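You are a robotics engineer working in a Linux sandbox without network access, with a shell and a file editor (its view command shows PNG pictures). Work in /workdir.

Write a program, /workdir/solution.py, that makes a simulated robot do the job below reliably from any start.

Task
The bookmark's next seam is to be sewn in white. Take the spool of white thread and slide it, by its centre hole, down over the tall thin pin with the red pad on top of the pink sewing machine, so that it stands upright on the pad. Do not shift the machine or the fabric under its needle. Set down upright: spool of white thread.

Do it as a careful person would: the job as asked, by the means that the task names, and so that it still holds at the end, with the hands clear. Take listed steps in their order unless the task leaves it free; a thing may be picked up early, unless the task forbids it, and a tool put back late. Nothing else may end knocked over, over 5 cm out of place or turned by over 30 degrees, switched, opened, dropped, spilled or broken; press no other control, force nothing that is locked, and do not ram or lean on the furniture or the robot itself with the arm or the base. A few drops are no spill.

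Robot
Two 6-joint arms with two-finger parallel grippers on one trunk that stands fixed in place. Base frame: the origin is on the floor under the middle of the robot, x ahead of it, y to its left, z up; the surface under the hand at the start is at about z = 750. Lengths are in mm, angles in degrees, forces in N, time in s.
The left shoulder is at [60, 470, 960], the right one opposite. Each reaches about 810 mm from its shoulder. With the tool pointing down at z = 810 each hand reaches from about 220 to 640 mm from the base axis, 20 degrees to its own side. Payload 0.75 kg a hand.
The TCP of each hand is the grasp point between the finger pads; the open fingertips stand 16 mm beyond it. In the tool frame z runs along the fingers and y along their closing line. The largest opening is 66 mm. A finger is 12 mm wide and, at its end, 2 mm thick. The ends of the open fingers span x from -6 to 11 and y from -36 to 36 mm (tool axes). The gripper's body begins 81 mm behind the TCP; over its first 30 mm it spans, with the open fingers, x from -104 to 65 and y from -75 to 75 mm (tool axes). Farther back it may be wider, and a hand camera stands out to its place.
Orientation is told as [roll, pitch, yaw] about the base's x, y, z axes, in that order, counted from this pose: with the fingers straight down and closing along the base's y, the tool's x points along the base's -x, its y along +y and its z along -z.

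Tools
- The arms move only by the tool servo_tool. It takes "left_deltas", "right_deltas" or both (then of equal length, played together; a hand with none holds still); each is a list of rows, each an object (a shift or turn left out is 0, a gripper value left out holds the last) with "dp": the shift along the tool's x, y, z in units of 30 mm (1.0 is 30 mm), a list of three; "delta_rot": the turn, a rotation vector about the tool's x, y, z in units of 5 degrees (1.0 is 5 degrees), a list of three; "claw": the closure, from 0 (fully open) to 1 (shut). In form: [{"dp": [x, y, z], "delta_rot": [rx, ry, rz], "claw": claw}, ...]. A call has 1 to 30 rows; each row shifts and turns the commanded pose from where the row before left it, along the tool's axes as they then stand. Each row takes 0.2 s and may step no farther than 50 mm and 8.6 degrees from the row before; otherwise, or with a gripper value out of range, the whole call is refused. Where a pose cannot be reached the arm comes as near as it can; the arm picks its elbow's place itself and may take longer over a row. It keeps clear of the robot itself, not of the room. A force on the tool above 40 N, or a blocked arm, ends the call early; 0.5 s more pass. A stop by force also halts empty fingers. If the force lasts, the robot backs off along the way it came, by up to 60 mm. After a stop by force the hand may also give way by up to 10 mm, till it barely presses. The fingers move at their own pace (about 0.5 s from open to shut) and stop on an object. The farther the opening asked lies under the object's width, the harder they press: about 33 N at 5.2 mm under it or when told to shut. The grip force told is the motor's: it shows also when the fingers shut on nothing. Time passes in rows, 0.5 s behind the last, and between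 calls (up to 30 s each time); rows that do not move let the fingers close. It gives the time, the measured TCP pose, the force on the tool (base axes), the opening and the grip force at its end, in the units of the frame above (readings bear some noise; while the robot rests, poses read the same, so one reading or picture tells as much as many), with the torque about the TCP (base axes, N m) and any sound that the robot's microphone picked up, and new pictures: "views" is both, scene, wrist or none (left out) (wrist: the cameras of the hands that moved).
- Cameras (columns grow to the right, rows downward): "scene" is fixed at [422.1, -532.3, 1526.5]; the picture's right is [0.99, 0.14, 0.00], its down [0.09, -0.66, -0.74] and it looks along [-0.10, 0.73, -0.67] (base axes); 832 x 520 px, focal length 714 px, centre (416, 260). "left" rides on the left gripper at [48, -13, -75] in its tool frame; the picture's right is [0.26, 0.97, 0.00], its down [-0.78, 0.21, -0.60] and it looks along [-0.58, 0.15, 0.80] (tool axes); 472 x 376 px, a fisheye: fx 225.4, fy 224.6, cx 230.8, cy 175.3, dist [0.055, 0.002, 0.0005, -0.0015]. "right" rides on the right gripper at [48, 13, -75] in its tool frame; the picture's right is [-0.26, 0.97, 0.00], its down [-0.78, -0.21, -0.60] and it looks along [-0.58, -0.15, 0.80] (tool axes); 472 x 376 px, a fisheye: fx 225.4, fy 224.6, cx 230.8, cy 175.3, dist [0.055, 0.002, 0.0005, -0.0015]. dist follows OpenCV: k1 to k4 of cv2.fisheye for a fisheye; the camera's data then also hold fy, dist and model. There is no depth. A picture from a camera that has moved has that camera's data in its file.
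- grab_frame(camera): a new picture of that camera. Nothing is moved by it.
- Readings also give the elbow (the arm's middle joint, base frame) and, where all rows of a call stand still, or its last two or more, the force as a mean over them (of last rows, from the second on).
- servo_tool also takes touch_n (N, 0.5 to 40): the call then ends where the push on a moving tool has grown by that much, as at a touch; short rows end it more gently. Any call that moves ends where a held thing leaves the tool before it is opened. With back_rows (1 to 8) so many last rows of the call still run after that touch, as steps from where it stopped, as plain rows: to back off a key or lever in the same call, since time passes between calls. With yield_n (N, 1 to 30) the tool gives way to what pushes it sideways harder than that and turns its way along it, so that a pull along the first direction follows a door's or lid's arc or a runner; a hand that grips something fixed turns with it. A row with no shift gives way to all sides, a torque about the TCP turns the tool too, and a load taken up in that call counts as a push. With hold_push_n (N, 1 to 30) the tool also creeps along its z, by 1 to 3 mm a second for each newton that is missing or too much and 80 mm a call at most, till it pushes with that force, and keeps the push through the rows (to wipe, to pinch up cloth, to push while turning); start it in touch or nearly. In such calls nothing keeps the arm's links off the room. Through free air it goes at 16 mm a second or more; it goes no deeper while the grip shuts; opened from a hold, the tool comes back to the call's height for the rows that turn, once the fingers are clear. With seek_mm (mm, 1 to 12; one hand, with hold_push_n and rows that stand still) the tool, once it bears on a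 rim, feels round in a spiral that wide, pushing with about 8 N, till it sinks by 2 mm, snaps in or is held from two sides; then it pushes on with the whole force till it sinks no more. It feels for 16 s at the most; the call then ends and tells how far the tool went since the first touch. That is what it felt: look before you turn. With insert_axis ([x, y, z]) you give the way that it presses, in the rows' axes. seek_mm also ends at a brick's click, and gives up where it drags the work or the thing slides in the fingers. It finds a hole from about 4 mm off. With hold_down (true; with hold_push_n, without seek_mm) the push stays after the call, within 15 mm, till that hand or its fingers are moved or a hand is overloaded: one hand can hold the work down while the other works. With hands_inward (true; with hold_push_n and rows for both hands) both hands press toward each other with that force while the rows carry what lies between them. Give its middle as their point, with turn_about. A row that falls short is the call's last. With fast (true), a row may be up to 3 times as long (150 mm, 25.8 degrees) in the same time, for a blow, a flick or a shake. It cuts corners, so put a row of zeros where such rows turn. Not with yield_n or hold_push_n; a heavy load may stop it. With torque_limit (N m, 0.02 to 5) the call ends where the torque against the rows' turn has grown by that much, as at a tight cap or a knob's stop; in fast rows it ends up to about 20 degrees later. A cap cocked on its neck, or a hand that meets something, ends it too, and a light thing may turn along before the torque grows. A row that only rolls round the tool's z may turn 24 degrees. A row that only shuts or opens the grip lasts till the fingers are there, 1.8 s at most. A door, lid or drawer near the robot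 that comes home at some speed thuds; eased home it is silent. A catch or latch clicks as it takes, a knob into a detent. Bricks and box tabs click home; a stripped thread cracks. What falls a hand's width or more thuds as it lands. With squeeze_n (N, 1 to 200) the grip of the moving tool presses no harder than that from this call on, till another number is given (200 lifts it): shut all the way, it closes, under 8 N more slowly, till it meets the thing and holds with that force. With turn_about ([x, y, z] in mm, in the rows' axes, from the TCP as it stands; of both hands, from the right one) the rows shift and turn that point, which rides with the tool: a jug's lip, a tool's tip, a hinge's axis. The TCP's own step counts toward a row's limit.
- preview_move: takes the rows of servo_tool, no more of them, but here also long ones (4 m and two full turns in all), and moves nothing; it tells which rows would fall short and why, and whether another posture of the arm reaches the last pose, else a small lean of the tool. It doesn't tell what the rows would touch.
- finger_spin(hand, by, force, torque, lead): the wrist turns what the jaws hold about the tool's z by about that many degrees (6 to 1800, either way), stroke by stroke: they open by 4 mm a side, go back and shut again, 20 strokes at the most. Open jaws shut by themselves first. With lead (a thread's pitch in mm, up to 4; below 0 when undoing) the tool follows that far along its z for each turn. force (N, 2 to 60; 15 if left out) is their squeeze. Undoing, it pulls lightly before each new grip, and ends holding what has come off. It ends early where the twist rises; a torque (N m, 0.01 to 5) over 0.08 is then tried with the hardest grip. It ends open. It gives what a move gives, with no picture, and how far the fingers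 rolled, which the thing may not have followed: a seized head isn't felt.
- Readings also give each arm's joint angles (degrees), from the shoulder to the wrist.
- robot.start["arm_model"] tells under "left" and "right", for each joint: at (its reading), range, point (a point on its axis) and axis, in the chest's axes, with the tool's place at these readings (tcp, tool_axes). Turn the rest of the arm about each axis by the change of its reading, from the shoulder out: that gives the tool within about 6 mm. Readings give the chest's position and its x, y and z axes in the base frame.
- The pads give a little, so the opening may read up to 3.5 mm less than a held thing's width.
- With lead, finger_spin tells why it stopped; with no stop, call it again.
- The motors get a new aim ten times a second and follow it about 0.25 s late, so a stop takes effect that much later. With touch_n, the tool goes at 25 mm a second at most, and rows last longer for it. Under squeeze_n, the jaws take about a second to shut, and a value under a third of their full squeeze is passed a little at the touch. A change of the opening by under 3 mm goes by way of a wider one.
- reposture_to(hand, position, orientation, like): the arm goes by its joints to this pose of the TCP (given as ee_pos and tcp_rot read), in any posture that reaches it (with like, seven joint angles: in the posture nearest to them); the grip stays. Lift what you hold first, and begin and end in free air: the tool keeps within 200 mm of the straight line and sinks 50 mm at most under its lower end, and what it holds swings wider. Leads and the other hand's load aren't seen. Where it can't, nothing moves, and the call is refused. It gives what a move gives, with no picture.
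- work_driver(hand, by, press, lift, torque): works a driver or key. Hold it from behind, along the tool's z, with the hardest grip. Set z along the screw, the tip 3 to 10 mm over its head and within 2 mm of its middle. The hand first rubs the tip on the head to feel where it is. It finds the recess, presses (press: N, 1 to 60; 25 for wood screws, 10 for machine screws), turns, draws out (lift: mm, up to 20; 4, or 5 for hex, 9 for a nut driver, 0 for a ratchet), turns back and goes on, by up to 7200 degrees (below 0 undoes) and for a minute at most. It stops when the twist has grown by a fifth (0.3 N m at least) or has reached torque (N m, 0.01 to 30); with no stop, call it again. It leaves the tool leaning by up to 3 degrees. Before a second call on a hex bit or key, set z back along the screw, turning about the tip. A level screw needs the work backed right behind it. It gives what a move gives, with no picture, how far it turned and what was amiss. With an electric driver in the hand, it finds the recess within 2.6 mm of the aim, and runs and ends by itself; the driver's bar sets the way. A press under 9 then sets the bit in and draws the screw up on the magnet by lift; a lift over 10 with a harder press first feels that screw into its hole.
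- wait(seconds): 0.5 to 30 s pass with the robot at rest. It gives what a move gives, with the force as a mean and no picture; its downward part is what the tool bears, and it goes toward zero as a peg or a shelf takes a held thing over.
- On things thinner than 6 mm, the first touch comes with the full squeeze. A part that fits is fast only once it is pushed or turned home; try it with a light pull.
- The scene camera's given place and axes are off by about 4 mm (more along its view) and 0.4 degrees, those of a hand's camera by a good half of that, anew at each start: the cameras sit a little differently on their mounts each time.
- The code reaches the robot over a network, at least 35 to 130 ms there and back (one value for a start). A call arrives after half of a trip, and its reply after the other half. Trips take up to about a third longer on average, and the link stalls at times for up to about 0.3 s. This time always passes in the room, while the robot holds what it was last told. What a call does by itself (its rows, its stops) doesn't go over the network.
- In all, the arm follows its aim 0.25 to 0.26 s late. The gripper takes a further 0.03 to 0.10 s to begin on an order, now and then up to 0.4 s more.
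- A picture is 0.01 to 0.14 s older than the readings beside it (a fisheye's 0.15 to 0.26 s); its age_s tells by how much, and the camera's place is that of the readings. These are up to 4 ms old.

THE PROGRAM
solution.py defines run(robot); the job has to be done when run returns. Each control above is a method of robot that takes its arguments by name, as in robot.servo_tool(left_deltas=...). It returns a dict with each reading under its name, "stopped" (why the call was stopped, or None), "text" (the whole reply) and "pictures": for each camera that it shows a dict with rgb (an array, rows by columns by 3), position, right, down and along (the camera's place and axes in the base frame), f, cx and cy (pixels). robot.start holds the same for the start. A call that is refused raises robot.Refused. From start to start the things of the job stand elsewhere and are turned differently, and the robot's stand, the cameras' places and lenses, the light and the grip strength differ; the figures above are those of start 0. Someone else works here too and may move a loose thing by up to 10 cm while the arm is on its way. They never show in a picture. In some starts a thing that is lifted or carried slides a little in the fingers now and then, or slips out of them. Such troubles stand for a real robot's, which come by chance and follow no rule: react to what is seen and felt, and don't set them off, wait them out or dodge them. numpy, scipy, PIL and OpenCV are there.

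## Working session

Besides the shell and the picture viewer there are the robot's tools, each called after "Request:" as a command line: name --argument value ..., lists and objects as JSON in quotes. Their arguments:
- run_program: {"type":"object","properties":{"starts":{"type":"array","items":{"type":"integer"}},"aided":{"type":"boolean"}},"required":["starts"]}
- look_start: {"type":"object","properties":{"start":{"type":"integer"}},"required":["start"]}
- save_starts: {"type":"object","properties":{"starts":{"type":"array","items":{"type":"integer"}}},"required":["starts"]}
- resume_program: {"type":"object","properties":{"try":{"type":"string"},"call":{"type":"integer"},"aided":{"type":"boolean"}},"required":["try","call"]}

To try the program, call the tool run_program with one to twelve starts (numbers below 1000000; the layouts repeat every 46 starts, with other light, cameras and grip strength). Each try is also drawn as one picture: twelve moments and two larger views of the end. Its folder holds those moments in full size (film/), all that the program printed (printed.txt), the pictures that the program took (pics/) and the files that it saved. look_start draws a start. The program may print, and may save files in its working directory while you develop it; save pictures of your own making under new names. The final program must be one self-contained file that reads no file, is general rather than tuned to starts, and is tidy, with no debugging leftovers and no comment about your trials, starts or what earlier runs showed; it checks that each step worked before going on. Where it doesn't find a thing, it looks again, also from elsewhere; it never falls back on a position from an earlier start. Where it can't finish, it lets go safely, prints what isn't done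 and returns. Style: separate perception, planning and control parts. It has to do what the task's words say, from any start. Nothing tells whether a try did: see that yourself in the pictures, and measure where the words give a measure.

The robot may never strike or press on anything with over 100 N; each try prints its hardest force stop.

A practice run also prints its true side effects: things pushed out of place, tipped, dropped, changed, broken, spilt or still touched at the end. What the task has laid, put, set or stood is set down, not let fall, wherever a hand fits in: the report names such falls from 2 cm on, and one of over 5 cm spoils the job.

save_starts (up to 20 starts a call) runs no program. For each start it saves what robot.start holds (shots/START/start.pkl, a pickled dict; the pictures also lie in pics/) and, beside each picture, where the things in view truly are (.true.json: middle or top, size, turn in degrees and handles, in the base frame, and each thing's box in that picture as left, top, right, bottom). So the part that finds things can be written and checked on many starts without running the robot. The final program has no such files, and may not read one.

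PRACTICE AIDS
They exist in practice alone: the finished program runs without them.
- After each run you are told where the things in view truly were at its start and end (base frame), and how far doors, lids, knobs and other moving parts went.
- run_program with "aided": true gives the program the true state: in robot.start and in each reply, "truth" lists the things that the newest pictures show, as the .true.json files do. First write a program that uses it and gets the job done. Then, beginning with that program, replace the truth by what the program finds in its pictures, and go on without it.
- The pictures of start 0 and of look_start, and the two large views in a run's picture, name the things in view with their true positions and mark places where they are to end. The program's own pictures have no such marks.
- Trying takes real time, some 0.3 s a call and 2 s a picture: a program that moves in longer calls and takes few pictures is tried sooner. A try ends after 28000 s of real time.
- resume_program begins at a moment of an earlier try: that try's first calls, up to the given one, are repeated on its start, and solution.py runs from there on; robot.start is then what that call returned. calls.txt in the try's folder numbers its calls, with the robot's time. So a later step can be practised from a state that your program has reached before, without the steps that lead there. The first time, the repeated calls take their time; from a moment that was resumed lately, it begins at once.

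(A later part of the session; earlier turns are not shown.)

```bash
cd /workdir; ls; ls src dev runs; wc -l src/*.py; cat src/0_head.py src/1_fit.py
```

```text
dev
pics
runs
shots
solution.py
src
start0
view
dev:
base.py
dbg.py
e1.py
e2.py
e3.py
e4.py
montage.py
sol.py
t1.py
t2.py
t3.py
tail.py
v1.py
v2.py
v3.py
v4.py

runs:
004_start2
005_start17
005_start2
005_start6
006_start13
006_start9
007_start9

src:
0_head.py
1_fit.py
2_find.py
2b_gauge.py
3_kin.py
4_plan.py
5_arm.py
6_job.py
   51 src/0_head.py
  277 src/1_fit.py
  132 src/2_find.py
  133 src/2b_gauge.py
  123 src/3_kin.py
  146 src/4_plan.py
  105 src/5_arm.py
   99 src/6_job.py
 1066 total
"""Slide the spool of white thread down over the sewing machine's spool pin.

Lengths are in mm, angles in degrees, all in the robot's base frame.
"""
from dataclasses import dataclass, field

import cv2
import numpy as np
from scipy.spatial.transform import Rotation

UP = np.array([0.0, 0.0, 1.0])
TABLE_Z = 750.0

# Sizes of the things.
SPOOL_HEIGHT, FLANGE_RADIUS, THREAD_RADIUS, HOLE_RADIUS = 42.0, 13.0, 12.3, 3.0
FLANGE_THICKNESS, GROOVE_HEIGHT = 2.0, 2.3
PIN_LENGTH, PIN_RADIUS, PAD_RADIUS, PAD_ABOVE_TABLE = 39.0, 2.25, 9.0, 219.0


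def unit(v):
    return v / np.linalg.norm(v, axis=-1, keepdims=True)


def turn(axis, degrees):
    """Rotation matrix about the axis 'x', 'y' or 'z'."""
    c, s = np.cos(np.radians(degrees)), np.sin(np.radians(degrees))
    i, j = {"x": (1, 2), "y": (2, 0), "z": (0, 1)}[axis]
    m = np.eye(3)
    m[i, i], m[i, j], m[j, i], m[j, j] = c, -s, s, c
    return m


def swing(a, b):
    """The least rotation that takes the unit vector a to b."""
    axis = np.cross(a, b)
    size = np.linalg.norm(axis)
    return Rotation.from_rotvec(axis / max(size, 1e-12) * np.arctan2(size, a @ b)).as_matrix()


def heading(degrees):
    return np.array([np.cos(np.radians(degrees)), np.sin(np.radians(degrees)), 0.0])


def bearing(v):
    return float(np.degrees(np.arctan2(v[1], v[0])))


def wrap(degrees):
    return (degrees + 180.0) % 360.0 - 180.0


# ----------------------------------------------------------------------------
# Perception: cameras, and the fit of a round thing's outline to a picture
# ----------------------------------------------------------------------------

class View:
    """One picture with its camera's geometry."""

    def __init__(self, picture):
        self.rgb = np.asarray(picture["rgb"], np.float32)
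        self.eye = np.array(picture["position"], float)
        u, _, vt = np.linalg.svd(np.array([picture[k] for k in ("right", "down", "along")], float))
        self.axes = u @ vt
        self.focal = np.array([picture["f"], picture.get("fy", picture["f"])], float)
        self.centre = np.array([picture["cx"], picture["cy"]], float)
        self.dist = np.array(picture["dist"], float) if picture.get("model") == "fisheye" else None
        mix = np.array([[0.3, 0.55, 0.15], [0.7, -0.7, 0.0], [-0.35, -0.35, 0.7]], np.float32)
        self.planes = self.rgb @ mix.T          # brightness, red-green, blue-yellow
        self._blurred = {}

    def _stretch(self, angle):
        return np.polyval(np.r_[self.dist[::-1], 1.0], angle * angle)

    def project(self, points):
        local = (np.asarray(points, float) - self.eye) @ self.axes.T
        if self.dist is None:
            scale = 1.0 / np.maximum(local[..., 2], 1e-6)
        else:
            radius = np.hypot(local[..., 0], local[..., 1]) + 1e-9
            angle = np.arctan2(radius, local[..., 2])
            scale = angle * self._stretch(np.minimum(angle, 1.6)) / radius
        return self.centre + self.focal * local[..., :2] * scale[..., None]

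    def rays(self, pixels):
        xy = (np.asarray(pixels, float) - self.centre) / self.focal
        if self.dist is None:
            return unit(np.concatenate([xy, np.ones_like(xy[..., :1])], -1)) @ self.axes
        angle = radius = np.linalg.norm(xy, axis=-1, keepdims=True) + 1e-9
        for _ in range(10):
            angle = radius / self._stretch(angle)
        return np.concatenate([xy / radius * np.sin(angle), np.cos(angle)], -1) @ self.axes

    def at_height(self, pixels, z):
        """Where the pixels' rays meet the level z (far away if they don't)."""
        rays = self.rays(pixels)
        return self.eye + rays * ((z - self.eye[2]) / np.minimum(rays[..., 2:], -1e-3))

    def pixels_per_mm(self, point):
        return self.focal[0] / np.linalg.norm(point - self.eye)

    def shows(self, pixels, margin=2.0):
        size = np.array(self.rgb.shape[1::-1])
        return np.all((pixels >= margin) & (pixels <= size - 1 - margin), axis=-1)

    def sample(self, pixels, blur=0.6):
        """Brightness and colour at the pixels, as (..., 3)."""
        if blur not in self._blurred:
            self._blurred[blur] = cv2.GaussianBlur(self.planes, (0, 0), blur)
        grid = np.asarray(pixels, np.float32).reshape(len(pixels), -1, 2)
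        values = cv2.remap(self._blurred[blur], grid, None, cv2.INTER_LINEAR,
                           borderMode=cv2.BORDER_REPLICATE)
        return values.reshape(pixels.shape[:-1] + (3,))


@dataclass
class Rod:
    """Pose of a round thing: the middle of its foot and its axis.

    A change of it is 5 numbers: a shift and the axis's lean (radians) two ways.
    """
    foot: np.ndarray
    axis: np.ndarray = field(default_factory=UP.copy)
    cov: np.ndarray = None
    quality: float = 0.0

    def at(self, height):
        return self.foot + height * self.axis

    def across(self):
        return swing(UP, self.axis)[:, :2]

    def changed(self, delta):
        return Rod(self.foot + delta[:3], unit(self.axis + self.across() @ delta[3:]))

    def change_to(self, other):
        return np.r_[other.foot - self.foot, other.axis @ self.across()]

    def tilt(self):
        return float(np.degrees(np.arccos(np.clip(self.axis[2], -1, 1))))


def spread(shift, lean, along=None, extra=0.0):
    """Covariance of a Rod, with an extra doubt along one direction."""
    cov = np.diag(np.r_[np.broadcast_to(shift, 3), np.radians([lean, lean])] ** 2)
    if along is not None:
        cov[:3, :3] += extra ** 2 * np.outer(unit(along), unit(along))
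    return cov


EDGE, DARK_INSIDE, RED_INSIDE, DARK_LINE = range(4)


class Outline:
    """Short pieces of the contours that a round thing shows to an eye."""
    POINTS = 5

    def __init__(self, rod, eye):
        self.rod = rod
        self.eye_height = (eye - rod.foot) @ rod.axis
        toward = eye - rod.at(self.eye_height)
        self.eye_distance = np.linalg.norm(toward)
        self.front = unit(toward)
        self.side = np.cross(rod.axis, self.front)
        self.pieces = []

    def _limb_angle(self, radius):
        return np.arccos(min(radius / self.eye_distance, 1.0))

    def _add(self, heights, radius, angles, kind, weight):
        heights, angles = np.broadcast_arrays(heights, angles)
        outward = np.outer(np.cos(angles), self.front) + np.outer(np.sin(angles), self.side)
        points = self.rod.foot + np.outer(heights, self.rod.axis) + radius * outward
        for chunk, out in zip(points.reshape(-1, self.POINTS, 3), outward.reshape(-1, self.POINTS, 3)):
            self.pieces.append((chunk, out, kind, weight))

    def _steps(self, first, last, count):
        n = count * self.POINTS
        return first + (last - first) * (np.arange(n) + 0.5) / n

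    def limbs(self, low, high, radius, count, weight=1.0):
        for sign in (-1, 1):
            self._add(self._steps(low, high, count), radius, sign * self._limb_angle(radius), EDGE, weight)

    def near_arc(self, height, radius, count, kind=EDGE, weight=1.0):
        limit = self._limb_angle(radius) * 0.9
        self._add(height, radius, self._steps(-limit, limit, count), kind, weight)

    def far_arc(self, height, radius, count, kind=EDGE, weight=1.0):
        limit = (np.pi - self._limb_angle(radius)) * 0.9
        self._add(height, radius, np.pi + self._steps(-limit, limit, count), kind, weight)

    def ring(self, height, radius, count, kind, weight=1.0):
        self._add(height, radius, self._steps(-np.pi, np.pi, count), kind, weight)

    def slope_to(self, height):
        """Sine of the angle at which the eye looks down on that level."""
        rise = self.eye_height - height
        return rise / np.hypot(rise, self.eye_distance)


def spool_outline(rod, view):
    o = Outline(rod, view.eye)
    scale = view.pixels_per_mm(rod.foot)
    o.limbs(3.5, SPOOL_HEIGHT - 3.5, THREAD_RADIUS, 6)
    for end, inward in ((0.0, 1), (SPOOL_HEIGHT, -1)):
        facing = -inward * o.slope_to(end)
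        if facing < 0.02 or facing > 0.12:
            o.near_arc(end, FLANGE_RADIUS, 6, weight=0.7)
        if facing >= 0.02:
            o.far_arc(end, FLANGE_RADIUS, 6, weight=0.7)
        if facing > 0.2:
            o.ring(end, HOLE_RADIUS, 6, DARK_INSIDE)
        if scale > 1.2 and facing < 0.2:
            o.near_arc(end + inward * GROOVE_HEIGHT, THREAD_RADIUS, 6, DARK_LINE, 0.7)
        if scale > 1.2:
            o.limbs(end + inward * 0.3, end + inward * (FLANGE_THICKNESS - 0.3), FLANGE_RADIUS, 1, 0.5)
    return o


def pin_outline(rod, view):
    o = Outline(rod, view.eye)
    o.limbs(3.0, PIN_LENGTH - 1.0, PIN_RADIUS, 6)
    o.ring(0.0, PAD_RADIUS, 14, RED_INSIDE)
    (o.far_arc if o.slope_to(PIN_LENGTH) > 0 else o.near_arc)(PIN_LENGTH, PIN_RADIUS, 2)
    return o


class Contours:
    """An outline as it lies in a picture, and how it moves there with the pose."""

    def __init__(self, view, outline, hidden=None):
        points, outward, kind, weight = (np.array(x) for x in zip(*outline.pieces))
        pixels = view.project(points)
        keep = view.shows(pixels).all(1)
        if hidden is not None:
            keep &= ~hidden(points).any(1)
        self.full_weight = weight.sum()
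        points, outward, self.pixels = points[keep], outward[keep], pixels[keep]
        self.view, self.kind, self.weight = view, kind[keep], weight[keep]
        tangent = unit(np.gradient(self.pixels, axis=1) + 1e-9)
        normal = tangent[..., ::-1] * [1, -1]
        out = view.project(points + 0.1 * outward) - self.pixels
        self.normal = normal * np.where((normal * out).sum((1, 2)) < 0, -1, 1)[:, None, None]
        rod = outline.rod
        turns = np.cross(rod.axis, rod.across().T)
        moves = [np.broadcast_to(e, points.shape) for e in np.eye(3)]
        moves += [np.cross(t, points - rod.foot) for t in turns]
        self.motion = np.stack([(view.project(points + 0.01 * m) - self.pixels) / 0.01 for m in moves], -1)
        self.slope = np.einsum("spk,spkd->sd", self.normal, self.motion) / Outline.POINTS

    def response(self, inner, middle, outer):
        """How strongly each piece shows, from the colours across it (..., pieces, 3)."""
        step = outer - inner
        line = np.minimum(inner[..., 0], outer[..., 0]) - middle[..., 0]
        choices = [np.linalg.norm(step, axis=-1), step[..., 0],
                   0.5 * (step[..., 0] - step[..., 1]), 2.0 * line]
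        return np.maximum(np.choose(self.kind, choices), 0.0)

    def rough_scores(self, deltas, blur):
        pixels = self.pixels[:, ::2] + np.einsum("spkd,md->mspk", self.motion[:, ::2], deltas)
        reach = (0.6 + blur) * self.normal[:, ::2]
        r = self.response(*(self.view.sample(pixels + k * reach, blur).mean(2) for k in (-1, 0, 1)))
        return (r / (r + 14.0)) @ self.weight

    def peaks(self, reach):
        """Offsets and strengths (offsets, pieces) of the edges found across the pieces."""
        offsets = np.arange(-reach - 1.5, reach + 1.6, 0.5)
        profile = self.view.sample(self.pixels + offsets[:, None, None, None] * self.normal).mean(2)
        r = self.response(profile[:-4], profile[2:-2], profile[4:])
        before, here, after = r[:-2], r[1:-1], r[2:]
        is_peak = (here > before) & (here >= after)
        shift = 0.25 * (after - before) / np.maximum(2 * here - before - after, 1e-6)
        strength = np.where(is_peak, here ** 2 / (here ** 2 + 30.0) * (0.6 + 0.4 * here / (here + 25.0)), 0.0)
        return offsets[3:-3, None] + np.where(is_peak, shift, 0.0), strength


EDGE_NOISE = 0.4        # pixels, of one piece of contour


def refine(view, outline_of, start, prior, hidden):
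    """Draw a pose onto the nearest edges; gives the Rod and its score."""
    information = np.linalg.inv(prior.cov)
    rod = start
    for reach, widths in ((4.0, (1.6, 1.2, 0.9)), (2.5, (0.9, 0.7, 0.6)), (2.0, (0.6, 0.55, 0.55))):
        c = Contours(view, outline_of(rod, view), hidden)
        if len(c.weight) < 6:
            return Rod(prior.foot, prior.axis, prior.cov), -np.inf
        offsets, strength = c.peaks(reach)
        to_prior, delta = rod.change_to(prior), np.zeros(5)
        for width in widths:
            match = strength * np.exp(-0.5 * ((offsets - c.slope @ delta) / width) ** 2)
            share = match / (match.sum(0) + 0.15) * strength * c.weight / EDGE_NOISE ** 2
            total = information + (c.slope.T * share.sum(0)) @ c.slope
            delta = np.linalg.solve(total, information @ to_prior + c.slope.T @ (share * offsets).sum(0))
        rod = rod.changed(delta)
    support = match.max(0) @ c.weight
    rod.cov, rod.quality = np.linalg.inv(total), support / c.weight.sum()
    off = rod.change_to(prior)
    return rod, support - 0.12 * off @ information @ off


def fit(view, outline_of, prior, hidden=None, samples=1500):
    """The pose near the prior at which the outline lies best on the picture's edges."""
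    rng = np.random.default_rng(0)
    c = Contours(view, outline_of(prior, view), hidden)
    starts = [np.zeros(5)]
    if samples and len(c.weight) >= 6:
        root = np.linalg.cholesky(prior.cov)
        stir = (root.T @ c.slope.T @ c.slope @ root) / len(c.weight)
        cloud = 1.2 * rng.standard_normal((samples, 5))
        for blur, jitter in ((1.6, 2.0), (1.6, 1.2), (1.0, 0.8), (1.0, 0.5), (0.6, 0.0)):
            score = c.rough_scores(cloud @ root.T, blur) - 0.08 * (cloud ** 2).sum(1)
            best = []
            for i in np.argsort(-score)[:samples // 4]:
                gap = (cloud[best] - cloud[i]) @ root.T @ c.slope.T
                if len(best) < 20 and np.all(gap.std(1) + np.abs(gap).mean(1) > 1.5):
                    best.append(i)
            cloud = cloud[best]
            if jitter:
                kernel = np.linalg.cholesky(np.linalg.inv(stir / jitter ** 2 * 3 + 4 * np.eye(5)))
                noise = rng.standard_normal((len(cloud), 24, 5)) @ kernel.T
                noise[:, 0] = 0
                cloud = (cloud[:, None] + noise).reshape(-1, 5)
        starts += list(cloud[:6] @ root.T)
    results = [refine(view, outline_of, prior.changed(d), prior, hidden) for d in starts]
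    return max(results, key=lambda result: result[1])[0]
```

```bash
cd /workdir; cat src/2_find.py src/2b_gauge.py
```

```text
# ----------------------------------------------------------------------------
# Perception: finding the pin, the machine and the spool
# ----------------------------------------------------------------------------

WORK_MIDDLE = np.array([420.0, 0.0, TABLE_Z + 100.0])

# The machine's bed, pillar and arm, from the pad: levels of (height, lengthwise span, span back to front).
MACHINE_BLOCKS = (((-219, (-92, 130), (-46, 62)), (-170, (-92, 130), (-42, 56))),
                  ((-170, (-92, -25), (-42, 56)), (-20, (-75, -25), (-22, 34))),
                  ((-80, (-75, 100), (-28, 44)), (-8, (-60, 90), (-18, 30))))


def in_work_area(points):
    x, y = points[..., 0], points[..., 1]
    return (x > 120) & (np.hypot(x - 60, np.abs(y) - 470) < 830) & (np.abs(y) < 700)


def local_maxima(image, sigma, least):
    """Pixels (column, row) of the blobs in a one-plane image, strongest first."""
    smooth = cv2.GaussianBlur(image, (0, 0), sigma)
    rows, columns = np.nonzero((smooth >= cv2.dilate(smooth, np.ones((5, 5)))) & (smooth > least))
    return np.c_[columns, rows][np.argsort(-smooth[rows, columns])].astype(float)


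def circle(radii, count=12):
    return np.concatenate([r * np.array([heading(a) for a in np.arange(count) * 360 / count]) for r in radii])


def redness(planes):
    return (planes[..., 1] - 0.6 * np.maximum(-planes[..., 2] - 0.5 * planes[..., 1], 0)) / (planes[..., 0] + 15)


def near_pixel(view, pixels, point, slack):
    """Which pixels may show a point, given the doubt (mm) about it and about the camera's aim."""
    aim = 0.12 if view.dist is not None else 0.02
    reach = aim * view.focal[0] + slack * view.pixels_per_mm(point)
    return np.linalg.norm(pixels - view.project(point), axis=-1) < reach


def find_pin(view, expected=None, hidden=None):
    """The thin pin on its red pad, anywhere or near where it is expected."""
    scale = view.pixels_per_mm(WORK_MIDDLE + 120 * UP if expected is None else expected)
    red = np.clip(redness(view.planes), 0, 0.6)
    pixels = local_maxima(red - cv2.GaussianBlur(red, (0, 0), 12 * scale), 3.2 * scale, 0.04)
    if expected is None:
        feet = view.at_height(pixels, TABLE_Z + PAD_ABOVE_TABLE)
        feet = feet[in_work_area(feet)]
    else:
        pixels = pixels[near_pixel(view, pixels, expected, 18.0)]
        feet = view.eye + view.rays(pixels) * np.linalg.norm(expected - view.eye)
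    fixed = view.dist is None
    best, best_score = None, 0.0
    for foot in feet[:10]:
        prior = Rod(foot, cov=spread(2.5, 0.4 if fixed else 3.5, foot - view.eye, 4.0 if fixed else 10.0))
        pin = fit(view, pin_outline, prior, hidden, samples=600)
        pad = view.project(pin.foot + circle([6.0]))
        if not view.shows(pad, 0).any():
            continue
        contrast = np.median(redness(view.sample(pad[view.shows(pad, 0)])))
        around = view.sample(view.project(pin.foot - 4 * UP + circle([15.0])))
        pale = np.mean((redness(around) < 0.6 * contrast) & (around[:, 0] > 70))
        score = pin.quality * min(contrast / 0.25, 1.0) * (0.4 + 0.6 * pale)
        if score > max(best_score, 0.22):
            best, best_score = pin, score
    return best


def machine_heading(view, pin):
    """The direction from the pin to the machine's needle end, by matching its pink silhouette.

    Only headings are tried at which the machine's front is toward the robot.
    """
    planes = cv2.GaussianBlur(view.planes, (0, 0), 1.5)
    tint = (planes[..., 1] + 0.5 * planes[..., 2]) / (planes[..., 0] + 15)
    pink = np.clip((tint - np.median(tint[planes[..., 0] > 120]) - 0.008) / 0.015, 0, 1)
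    votes = np.where(planes[..., 0] > 70, pink - 0.3, 0.0)
    blocks = [np.array([(a, b, z) for z, lengths, widths in levels for a in lengths for b in widths], float)
              for levels in MACHINE_BLOCKS]

    def score(angle):
        mask = np.zeros(votes.shape, np.uint8)
        for corners in blocks:
            pixels = view.project(pin.foot + corners @ turn("z", angle).T)
            cv2.fillConvexPoly(mask, cv2.convexHull(pixels.round().astype(np.int32)), 1)
        return votes[mask > 0].sum()

    return float(max(bearing(pin.foot) + np.arange(15.0, 166.0, 3.0), key=score))


def thread_is_white(view, spool):
    """The thread must be about as pale as the spool's end and have no colour of its own."""
    o = Outline(spool, view.eye)
    side = np.array([spool.at(h) + THREAD_RADIUS * unit(o.front + k * o.side)
                     for h in (10, 18, 26) for k in (-0.5, 0, 0.5)])
    thread = view.sample(view.project(side)).mean(0)
    end = np.median(view.sample(view.project(spool.at(SPOOL_HEIGHT) + circle([8.0]))), 0)
    tint = np.linalg.norm(thread[1:] / thread[0] - end[1:] / end[0])
    return thread[0] > 0.4 * end[0] and tint < 0.12


def find_standing_spool(view, expected=None):
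    """The white spool standing on the table, found by the dark hole in its pale end."""
    scale = view.pixels_per_mm(WORK_MIDDLE - 60 * UP if expected is None else expected)
    bright = np.log(cv2.GaussianBlur(view.planes[..., 0], (0, 0), 0.6) + 10)
    size = 2 * int(4.5 * scale + 1.5) + 1
    kernel = cv2.getStructuringElement(cv2.MORPH_ELLIPSE, (size, size))
    pixels = local_maxima(cv2.morphologyEx(bright, cv2.MORPH_BLACKHAT, kernel), max(scale, 0.8), 0.04)
    tops = view.at_height(pixels, TABLE_Z + SPOOL_HEIGHT)
    keep = in_work_area(tops) if expected is None else near_pixel(view, pixels, expected + SPOOL_HEIGHT * UP, 25.0)
    pixels, tops = pixels[keep], tops[keep]
    if not len(tops):
        return None
    rings = view.sample(view.project(tops[:, None] + circle([6.0, 9.0])))
    level = rings[..., 0].mean(1)
    hole = view.sample(pixels[:, None], 1.0)[:, 0, 0]
    likeness = np.minimum((rings[..., 0].min(1) - hole) / level, 0.4) - 2.0 * rings[..., 0].std(1) / level
    likeness[level < 90] = -1.0
    fixed = view.dist is None
    best = None
    for i in np.argsort(-likeness)[:6]:
        if likeness[i] < -0.02:
            break
        sight = tops[i] - view.eye
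        doubt = 4.0 if fixed else 0.12 * np.linalg.norm(sight)
        prior = Rod(tops[i] - SPOOL_HEIGHT * UP, cov=spread(1.5, 0.4 if fixed else 3.0, sight, doubt))
        spool = fit(view, spool_outline, prior, samples=600)
        spool.quality += 0.5 * likeness[i]
        if spool.quality > (0.4 if best is None else best.quality) and thread_is_white(view, spool):
            best = spool
    return best


# ----------------------------------------------------------------------------
# Perception: where the held spool is from the pin's tip, from several cameras
# ----------------------------------------------------------------------------

def behind(spool, eye):
    """A test for points that the spool hides from the eye."""
    def hidden(points):
        along = points[..., None, :] + np.arange(0, 70, 2.0)[:, None] * unit(eye - points)[..., None, :]
        height = (along - spool.foot) @ spool.axis
        radius = np.linalg.norm(along - spool.foot - height[..., None] * spool.axis, axis=-1)
        return ((height > -1.0) & (height < SPOOL_HEIGHT + 1.0) & (radius < FLANGE_RADIUS + 1.0)).any(-1)
    return hidden


def from_tip(pin, spool):
    """The spool's pose with the pin's tip as origin and the pin as the vertical."""
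    level = swing(pin.axis, UP)
    return Rod(level @ (spool.foot - pin.at(PIN_LENGTH)), level @ spool.axis)


def beside_tip(pin, offset):
    """The inverse of from_tip."""
    lean = swing(UP, pin.axis)
    return Rod(pin.at(PIN_LENGTH) + lean @ offset.foot, lean @ offset.axis)


def sight_doubt(view, rod, depth, lean):
    """Covariance for what one camera tells badly: distance, and lean along its line of sight."""
    sight = rod.at(20.0) - view.eye
    cov = spread(0.15 / view.pixels_per_mm(rod.foot), 0.25, sight, depth * np.linalg.norm(sight))
    level = unit(sight[:2])
    about_middle = np.r_[-20.0 * level, 0.0, level]
    return cov + np.radians(lean) ** 2 * np.outer(about_middle, about_middle)


def offset_seen(view, pin, spool):
    """from_tip, with the covariance that the two fits leave."""
    offset = from_tip(pin, spool)
    offset.cov = sight_doubt(view, spool, 0.015, 1.5)
    for rod, moved in ((pin, lambda r: from_tip(r, spool)), (spool, lambda r: from_tip(pin, r))):
        slope = np.array([offset.change_to(moved(rod.changed(d))) for d in 1e-4 * np.eye(5)]).T / 1e-4
        offset.cov = offset.cov + slope @ rod.cov @ slope.T
    return offset


def merge(a, b):
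    gain = a.cov @ np.linalg.inv(a.cov + b.cov)
    merged = a.changed(gain @ a.change_to(b))
    merged.cov = a.cov - gain @ a.cov
    return merged


def mismatch(a, b):
    gap = a.change_to(b)
    return float(gap @ np.linalg.solve(a.cov + b.cov, gap))


def carried(rod, before, after):
    """A rod that rides with a camera, moved from one of its views to another."""
    rotation = after.axes.T @ before.axes
    return Rod(after.eye + rotation @ (rod.foot - before.eye), rotation @ rod.axis, rod.cov, rod.quality)


def track(view, outline_of, guess, doubts, hidden=None, good=0.45):
    """Fit near the guess, with ever wider doubts until the outline fits well."""
    best = None
    for doubt in doubts:
        rod = fit(view, outline_of, Rod(guess.foot, guess.axis, doubt), hidden)
        if best is None or rod.quality > best.quality + 0.03:
            best = rod
        if best.quality > good:
            break
    return best


class HeldSpool:
    """Follows the spool between the fingers in that hand's camera."""

    def __init__(self, view, spool):
        self.view, self.rod = view, spool

    def update(self, view):
        guess = carried(self.rod, self.view, view)
        self.rod = track(view, spool_outline, guess, [spread(1.0, 1.5), spread([3.0, 3.0, 6.0], 6.0)],
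                         good=max(self.rod.quality - 0.08, 0.4))
        self.view, self.slid = view, guess.change_to(self.rod)
        return self.rod


class PinGauge:
    """Measures the spool against the pin in each camera and merges the results."""

    def __init__(self, held, expected):
        self.held, self.expected = held, expected
        self.pins = {}

    def _pin(self, name, view, spool, drift):
        hidden = behind(spool, view.eye) if spool is not None else None
        known = self.pins.get(name)
        pin = None
        if known is not None:
            doubts = [known.cov + spread(drift, 0.4 * drift), spread(2.5, 1.5)]
            pin = track(view, pin_outline, known, doubts, hidden, good=0.45)
        if pin is None or pin.quality < 0.3:
            pin = find_pin(view, self.expected, hidden)
        if pin is not None:
            self.pins[name] = pin
        return pin

    def measure(self, hand_view, other_views):
        """The spool's pose from the pin's tip, or None."""
        spool = self.held.update(hand_view)
        pin = self._pin("hand", hand_view, spool, 1.0)
        if pin is None or spool.quality < 0.25:
            return None
        offset = offset_seen(hand_view, pin, spool)
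        note("  hand", offset, pin=pin, spool=spool, view=hand_view)  #DBG
        for name, view in other_views.items():
            known = self.pins.get(name)
            pin = self._pin(name, view, known and beside_tip(known, offset), 0.15)
            if pin is None:
                continue
            guess = beside_tip(pin, offset)
            guess.cov = 2.0 * offset.cov + sight_doubt(view, guess, 0.015, 1.5) + spread(0.5, 0.5)
            spool = fit(view, spool_outline, guess)
            seen = offset_seen(view, pin, spool)
            note("  " + name, seen, pin=pin, spool=spool, view=view, chi=mismatch(offset, seen))  #DBG
            if spool.quality > 0.25 and mismatch(offset, seen) < 40.0:
                offset = merge(offset, seen)
        note("fused", offset)  #DBG
        return offset
```

```bash
cd /workdir; cat src/3_kin.py src/4_plan.py src/5_arm.py
```

```text
# ----------------------------------------------------------------------------
# Planning: kinematics and clearances
# ----------------------------------------------------------------------------

TOOL_DOWN = np.diag([-1.0, 1.0, -1.0])
WRIST_TO_TOOL = np.array([[0.0, 0.0, 1.0], [0.0, 1.0, 0.0], [-1.0, 0.0, 0.0]])
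FULL_OPENING = 66.0


def tool_rotation(roll_pitch_yaw):
    return Rotation.from_euler("xyz", roll_pitch_yaw, degrees=True).as_matrix() @ TOOL_DOWN


def leaning_tool(lean, azimuth):
    """Fingers closing level, raised by `lean` from straight down, pointing to `azimuth`."""
    return tool_rotation([0.0, -lean, azimuth])


class Kinematics:
    """One arm. Its six joints: waist, shoulder, elbow, forearm roll, wrist pitch, wrist roll."""
    READ = [0, 1, 3, 4, 5, 6]

    def __init__(self, name, start):
        model = start["arm_model"][name]
        point = np.array(model["point"], float) + start["chest position"]
        self.shoulder = point[1]
        upper = point[3] - point[1]
        self.upper = np.linalg.norm(upper)
        self.fore = np.linalg.norm(point[5] - point[3])
        self.hand = np.linalg.norm(np.add(model["tcp"], start["chest position"]) - point[5])
        self.bend = np.degrees(np.arccos(upper[2] / self.upper))
        self.bend = self.bend * np.sign(upper @ heading(model["at"][0] * model["axis"][0][2])) - model["at"][1]
        mirror = model["axis"][0][2]
        self.sign = np.array([mirror, 1, 1, mirror, 1, mirror], float)
        self.limits = np.array(model["range"], float)[self.READ]
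        self.camera_side = 13.0 * mirror

    def from_readings(self, angles):
        return np.array(angles, float)[self.READ] * self.sign

    def to_readings(self, q):
        angles = np.zeros(7)
        angles[self.READ] = q * self.sign
        return angles.tolist()

    def _chain(self, q):
        waist = turn("z", q[0])
        elbow = self.shoulder + waist @ turn("y", q[1] + self.bend)[:, 2] * self.upper
        forearm = waist @ turn("y", q[1] + q[2] - 90.0)
        wrist = elbow + forearm[:, 0] * self.fore
        rotation = forearm @ turn("x", q[3]) @ turn("y", q[4]) @ turn("x", q[5]) @ WRIST_TO_TOOL
        return elbow, wrist, rotation

    def pose(self, q):
        _, wrist, rotation = self._chain(q)
        return wrist + self.hand * rotation[:, 2], rotation

    def solve(self, position, rotation, slack=8.0):
        """Joints for a pose (elbow up, forearm not flipped), or None if out of reach."""
        wrist = position - self.hand * rotation[:, 2] - self.shoulder
        reach = np.linalg.norm(wrist)
        if not 150.0 < reach < self.upper + self.fore - slack:
            return None
        rise = np.degrees(np.arcsin(wrist[2] / reach))
        at_shoulder, at_wrist = (np.degrees(np.arccos((a * a + reach ** 2 - b * b) / (2 * a * reach)))
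                                 for a, b in ((self.upper, self.fore), (self.fore, self.upper)))
        shoulder = 90.0 - rise - at_shoulder - self.bend
        elbow = 90.0 - rise + at_wrist - shoulder
        forearm = turn("z", bearing(wrist)) @ turn("y", shoulder + elbow - 90.0)
        rest = forearm.T @ rotation @ WRIST_TO_TOOL.T
        pitch = np.degrees(np.arccos(np.clip(rest[0, 0], -1, 1)))
        roll = np.degrees(np.arctan2(rest[1, 0], -rest[2, 0]))
        if abs(roll) > 90.0:
            roll, pitch = wrap(roll + 180.0), -pitch
        last = (turn("x", roll) @ turn("y", pitch)).T @ rest
        q = np.array([bearing(wrist), shoulder, elbow, roll, pitch,
                      np.degrees(np.arctan2(last[2, 1], last[1, 1]))])
        return q if np.all((q > self.limits[:, 0] + 5) & (q < self.limits[:, 1] - 5)) else None

    def jacobian(self, q, point):
        """Shift of a point that rides on the tool (mm) and turn of the tool, per degree of each joint."""
        position, rotation = self.pose(q)
        local = rotation.T @ (point - position)
        columns = []
        for step in 0.01 * np.eye(6):
            p, r = self.pose(q + step)
            spin = Rotation.from_matrix(r @ rotation.T).as_rotvec(degrees=True)
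            columns.append(np.r_[p + r @ local - point, spin] / 0.01)
        return np.array(columns).T

    def solve_near(self, q, position, rotation):
        """Joints near q for a pose; gives up some yaw rather than whirl the wrist."""
        weights = np.diag([1.0, 1.0, 1.0, 3.0, 3.0, 0.5])
        stay = np.diag([0.01, 0.01, 0.01, 0.15, 0.01, 0.05])
        first = q = np.array(q, float)
        for _ in range(12):
            p, r = self.pose(q)
            error = np.r_[position - p, Rotation.from_matrix(rotation @ r.T).as_rotvec(degrees=True)]
            step = np.linalg.lstsq(np.r_[weights @ self.jacobian(q, p), stay],
                                   np.r_[weights @ error, stay @ (first - q)], rcond=None)[0]
            q = np.clip(q + step * min(1.0, 12.0 / max(np.abs(step).max(), 1e-9)),
                        self.limits[:, 0] + 3, self.limits[:, 1] - 3)
            q[2] = max(q[2], self.bend + 8.0)
            if np.abs(step).max() < 0.005:
                break
        return q

    def balls(self, q, opening=FULL_OPENING):
        """Centres and radii of balls that cover the hand and the arm."""
        elbow, wrist, rotation = self._chain(q)
        half = opening / 2
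        hand = [(52, self.camera_side, -82, 17), (-82, 0, -103, 34), (-45, 0, -130, 24),
                (0, 0, -130, 38), (0, 0, -165, 34)]
        for s in (-1, 1):
            hand += [(2, s * (half + 1), 9, 9), (2, s * (half + 3), -8, 13), (2, s * (half + 7), -28, 20),
                     (0, s * (half + 8), -55, 28), (0, s * 55, -94, 27), (0, s * 22, -94, 29)]
        hand = np.array(hand, float)
        steps = np.linspace(0, 1, 8)[:, None]
        links = np.r_[wrist + steps * (elbow - wrist), elbow + steps[1:6] * (self.shoulder - elbow)]
        centres = wrist + self.hand * rotation[:, 2] + hand[:, :3] @ rotation.T
        return np.r_[centres, links], np.r_[hand[:, 3], np.full(len(links), 38.0)]


# ----------------------------------------------------------------------------
# Planning: grasps, the watching hand's place and routes
# ----------------------------------------------------------------------------

GRIP_HEIGHT = 26.0          # of the TCP above the spool's foot
CARRY_Z = TABLE_Z + PAD_ABOVE_TABLE + PIN_LENGTH + GRIP_HEIGHT + 45.0
LOOK_BACK = 115.0           # from where the hand first looks at the spool, along the fingers
PLATFORM = (np.array([-260.0, -615.0, 765.0]), np.array([176.0, 615.0, 836.0]))
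MACHINE = (np.array([-105.0, -52.0, -219.0]), np.array([135.0, 68.0, 0.0]))
MACHINE_POSTS = (np.array([-48.0, -6.0, 0.0]), np.array([6.0, 6.0, PIN_LENGTH]))


def box_distance(points, box):
    return np.linalg.norm(np.maximum(np.maximum(box[0] - points, points - box[1]), 0.0), axis=-1)


def ball_gap(a, b):
    return float((np.linalg.norm(a[0][:, None] - b[0], axis=-1) - a[1][:, None] - b[1]).min())


@dataclass
class Room:
    """What the arms must keep clear of."""
    pad: np.ndarray
    heading: float

    def clearance(self, balls):
        centres, radii = balls
        local = (centres - self.pad) @ turn("z", self.heading)
        distance = np.min([box_distance(centres, PLATFORM), box_distance(local, MACHINE),
                           box_distance(local, MACHINE_POSTS), centres[:, 2] - TABLE_Z + 15.0], axis=0)
        return float((distance - radii).min())


def parked(kin):
    """Drawn back on its own side, well above the table."""
    azimuth = -20.0 * np.sign(kin.shoulder[1])
    return kin.solve(kin.shoulder + 290.0 * heading(azimuth) + 160.0 * UP, leaning_tool(20.0, azimuth))


def facing(kin, point):
    return bearing(point - kin.shoulder)


def over_pin(kin, room, lean, height, back=0.0):
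    azimuth = facing(kin, room.pad)
    return kin.solve(room.pad + height * UP - back * heading(azimuth), leaning_tool(lean, azimuth))


@dataclass
class Grasp:
    hand: str
    lean: float
    azimuth: float
    opening: float
    cost: float

    def rotation(self):
        return leaning_tool(self.lean, self.azimuth)

    def position(self, spool, back=0.0):
        return spool.at(GRIP_HEIGHT) - back * self.rotation()[:, 2] + 0.15 * back * UP


def grasp_cost(kin, room, grasp, spool):
    """How awkward a grasp is; infinite where it is out of reach or too near to something."""
    places = [grasp.position(spool, back) for back in (0.0, 60.0, LOOK_BACK)] + [grasp.position(spool) + 60 * UP]
    gaps = []
    for place in places:
        q = kin.solve(place, grasp.rotation(), slack=14.0)
        if q is None:
            return np.inf
        gaps.append(room.clearance(kin.balls(q, grasp.opening)))
    if min(gaps) < 10.0:
        return np.inf
    wrist = places[0] - kin.hand * grasp.rotation()[:, 2]
    return (abs(wrap(grasp.azimuth - facing(kin, wrist))) / 25.0 + max(24.0 - min(gaps), 0.0) / 4.0
            + max(np.linalg.norm(wrist - kin.shoulder) - 560.0, 0.0) / 30.0 + (FULL_OPENING - grasp.opening) / 20.0)


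def plan_grasp(kins, room, spool):
    """The best side grasp with which the same hand also reaches over the pin, or None."""
    options = []
    for hand, kin in kins.items():
        for lean in (45.0, 50.0, 55.0):
            q = over_pin(kin, room, lean, PIN_LENGTH + GRIP_HEIGHT + 25.0)
            if q is None:
                continue
            stretch = max(65.0 - q[1 + 1], 0.0) / 10.0 + abs(lean - 50.0) / 8.0
            for swerve in np.arange(-90.0, 91.0, 10.0):
                for opening in (FULL_OPENING, 48.0):
                    grasp = Grasp(hand, lean, facing(kin, spool.foot) + swerve, opening, 0.0)
                    grasp.cost = stretch + grasp_cost(kin, room, grasp, spool)
                    options.append(grasp)
    best = min(options, key=lambda g: g.cost, default=None)
    return best if best is not None and np.isfinite(best.cost) else None


def plan_watch(kin, room, holder, lean):
    """Joints at which the free hand's camera sees the pin from near, clear of the holding arm."""
    heights = (GRIP_HEIGHT, GRIP_HEIGHT + PIN_LENGTH + 25.0)
    busy = [holder.balls(q, 40.0) for h in heights for back in (0.0, 50.0)
            if (q := over_pin(holder, room, lean, h, back)) is not None]
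    for back in np.arange(55.0, 260.0, 8.0):
        for watch_lean in (52.0, 58.0, 64.0):
            rise = 0.17 * back + 0.9 * (watch_lean - 52.0) + 50.0
            q = over_pin(kin, room, watch_lean, rise, back)
            if q is None:
                continue
            balls = kin.balls(q)
            if room.clearance(balls) > 22.0 and all(ball_gap(balls, b) > 22.0 for b in busy):
                return q
    return None


def raised(kin, q):
    """The same hand at carrying height, drawn in as far as that needs."""
    position, rotation = kin.pose(q)
    inward = -heading(q[0])
    for draw in (0.0, 40.0, 80.0, 120.0, 180.0):
        place = np.r_[position[:2], max(position[2], CARRY_Z)] + draw * inward
        if kin.solve(place, rotation) is not None:
            for part in (0.25, 0.5, 0.75, 1.0):
                q = kin.solve_near(q, position + part * (place - position), rotation)
            return q
    return parked(kin)


def plan_route(kin, room, start, goal, other, opening):
    """Joint waypoints from start to goal that keep best clear of the room and the other arm."""
    def clearance(q):
        balls = kin.balls(q, opening)
        return min(room.clearance(balls), ball_gap(balls, other))

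    def worst(route):
        return min(clearance(a + t * (b - a)) for a, b in zip([start] + route, route)
                   for t in np.linspace(0, 1, 3 + int(np.abs(b - a).max() / 3)))

    enough = min(30.0, clearance(start) - 3.0, clearance(goal) - 3.0)
    if worst([goal]) >= enough:
        return [goal]
    up, down = raised(kin, start), raised(kin, goal)
    routes = [[up, goal], [down, goal], [up, down, goal], [up, parked(kin), goal], [up, parked(kin), down, goal]]
    return max(routes, key=lambda route: min(worst(route), enough))


# ----------------------------------------------------------------------------
# Control: one arm
# ----------------------------------------------------------------------------

class Stopped(Exception):
    """A move ended early."""


class Arm:
    """Moves an arm joint by joint, allowing for each joint's friction."""

    def __init__(self, robot, name):
        self.robot, self.name = robot, name
        self.kin = Kinematics(name, robot.start)
        # A joint's reading less its aim, after it has turned forward (row 0) and back (row 1).
        self.lag = np.array([[-0.15, 0.3, -0.3, -0.4, -0.2, -0.3], [0.15, 2.5, 0.9, 0.4, 0.6, 0.3]])
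        self._read(robot.start)
        self.aim = self.joints.copy()

    def _read(self, reply):
        self.joints = self.kin.from_readings(reply[self.name + "_joint angles"])
        self.position = np.array(reply[self.name + "_ee_pos"], float)
        self.rotation = tool_rotation(reply[self.name + "_tcp_rot"])
        self.opening = reply[self.name + "_gripper_width"]

    def _finish(self, reply):
        self._read(reply)
        note("arm", None, arm=self, reply=reply)  #DBG
        if reply["stopped"]:
            self.aim = self.joints.copy()
            raise Stopped(reply["stopped"])

    def _servo(self, rows, **options):
        for first in range(0, len(rows), 30):
            self._finish(self.robot.servo_tool(**{self.name + "_deltas": rows[first:first + 30]}, **options))

    def balls(self):
        return self.kin.balls(self.joints, self.opening)

    def view(self):
        return View(self.robot.grab_frame(camera=self.name)["pictures"][self.name])

    def reposture(self, q):
        """Go to these joints by an absolute order, after which the aim is known exactly."""
        position, rotation = self.kin.pose(q)
        angles = Rotation.from_matrix(rotation @ TOOL_DOWN).as_euler("xyz", degrees=True)
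        try:
            reply = self.robot.reposture_to(hand=self.name, position=position.tolist(),
                                            orientation=angles.tolist(), like=self.kin.to_readings(q))
        except self.robot.Refused:
            return self.follow([q])
        self.aim = q.copy()
        self._finish(reply)

    def follow(self, aims, step=22.0):
        """Lead the aim through joint waypoints, about `step` mm a row."""
        rows = []
        position, rotation = self.kin.pose(self.aim)
        for a, b in zip([self.aim] + aims, aims):
            way = [self.kin.pose(a + t * (b - a)) for t in np.linspace(0, 1, 9)]
            length = max(np.linalg.norm(p1 - p0) for (p0, _), (p1, _) in zip(way, way[1:])) * 8
            spin = max(Rotation.from_matrix(r0.T @ r1).magnitude() for (_, r0), (_, r1) in zip(way, way[1:])) * 8
            count = int(max(length / step, np.degrees(spin) / 7.0, np.abs(b - a).max() / 9.0)) + 1
            for t in np.arange(1, count + 1) / count:
                p, r = self.kin.pose(a + t * (b - a))
                rows.append({"dp": (rotation.T @ (p - position) / 30.0).tolist(),
                             "delta_rot": (Rotation.from_matrix(rotation.T @ r).as_rotvec(degrees=True) / 5.0).tolist()})
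                position, rotation = p, r
        self.aim = aims[-1].copy()
        self._servo(rows + [{}])

    def _aim_for(self, start, aim, q):
        change = q - start
        return np.where(np.abs(change) < 0.06, aim, q - np.where(change > 0, self.lag[0], self.lag[1]))

    def go(self, route, step=22.0):
        """Bring the joints' readings through the waypoints, and learn the friction's lag from it."""
        aims, start, aim = [], self.joints, self.aim
        for q in route:
            aim = self._aim_for(start, aim, q)
            aims.append(aim)
            before, start = start, q
        self.follow(aims, step)
        moved = self.joints - before
        for j in np.nonzero(np.abs(moved) > 0.35)[0]:
            row = int(moved[j] < 0)
            self.lag[row, j] += 0.6 * np.clip(self.joints[j] - self.aim[j] - self.lag[row, j], -0.6, 0.6)

    def reach(self, position, rotation, step=12.0):
        """A short, nearly straight move of the TCP."""
        start = self.kin.pose(self.joints)[0]
        count = int(np.linalg.norm(position - start) / 30.0) + 1
        route, q = [], self.joints
        for part in np.arange(1, count + 1) / count:
            q = self.kin.solve_near(q, start + part * (position - start), rotation)
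            route.append(q)
        self.go(route, step)

    def open(self, width=FULL_OPENING):
        self._servo([{"claw": 1.0 - width / FULL_OPENING}, {}])

    def shut(self, force):
        self._servo([{"claw": 1.0}, {}, {}], squeeze_n=force)
```

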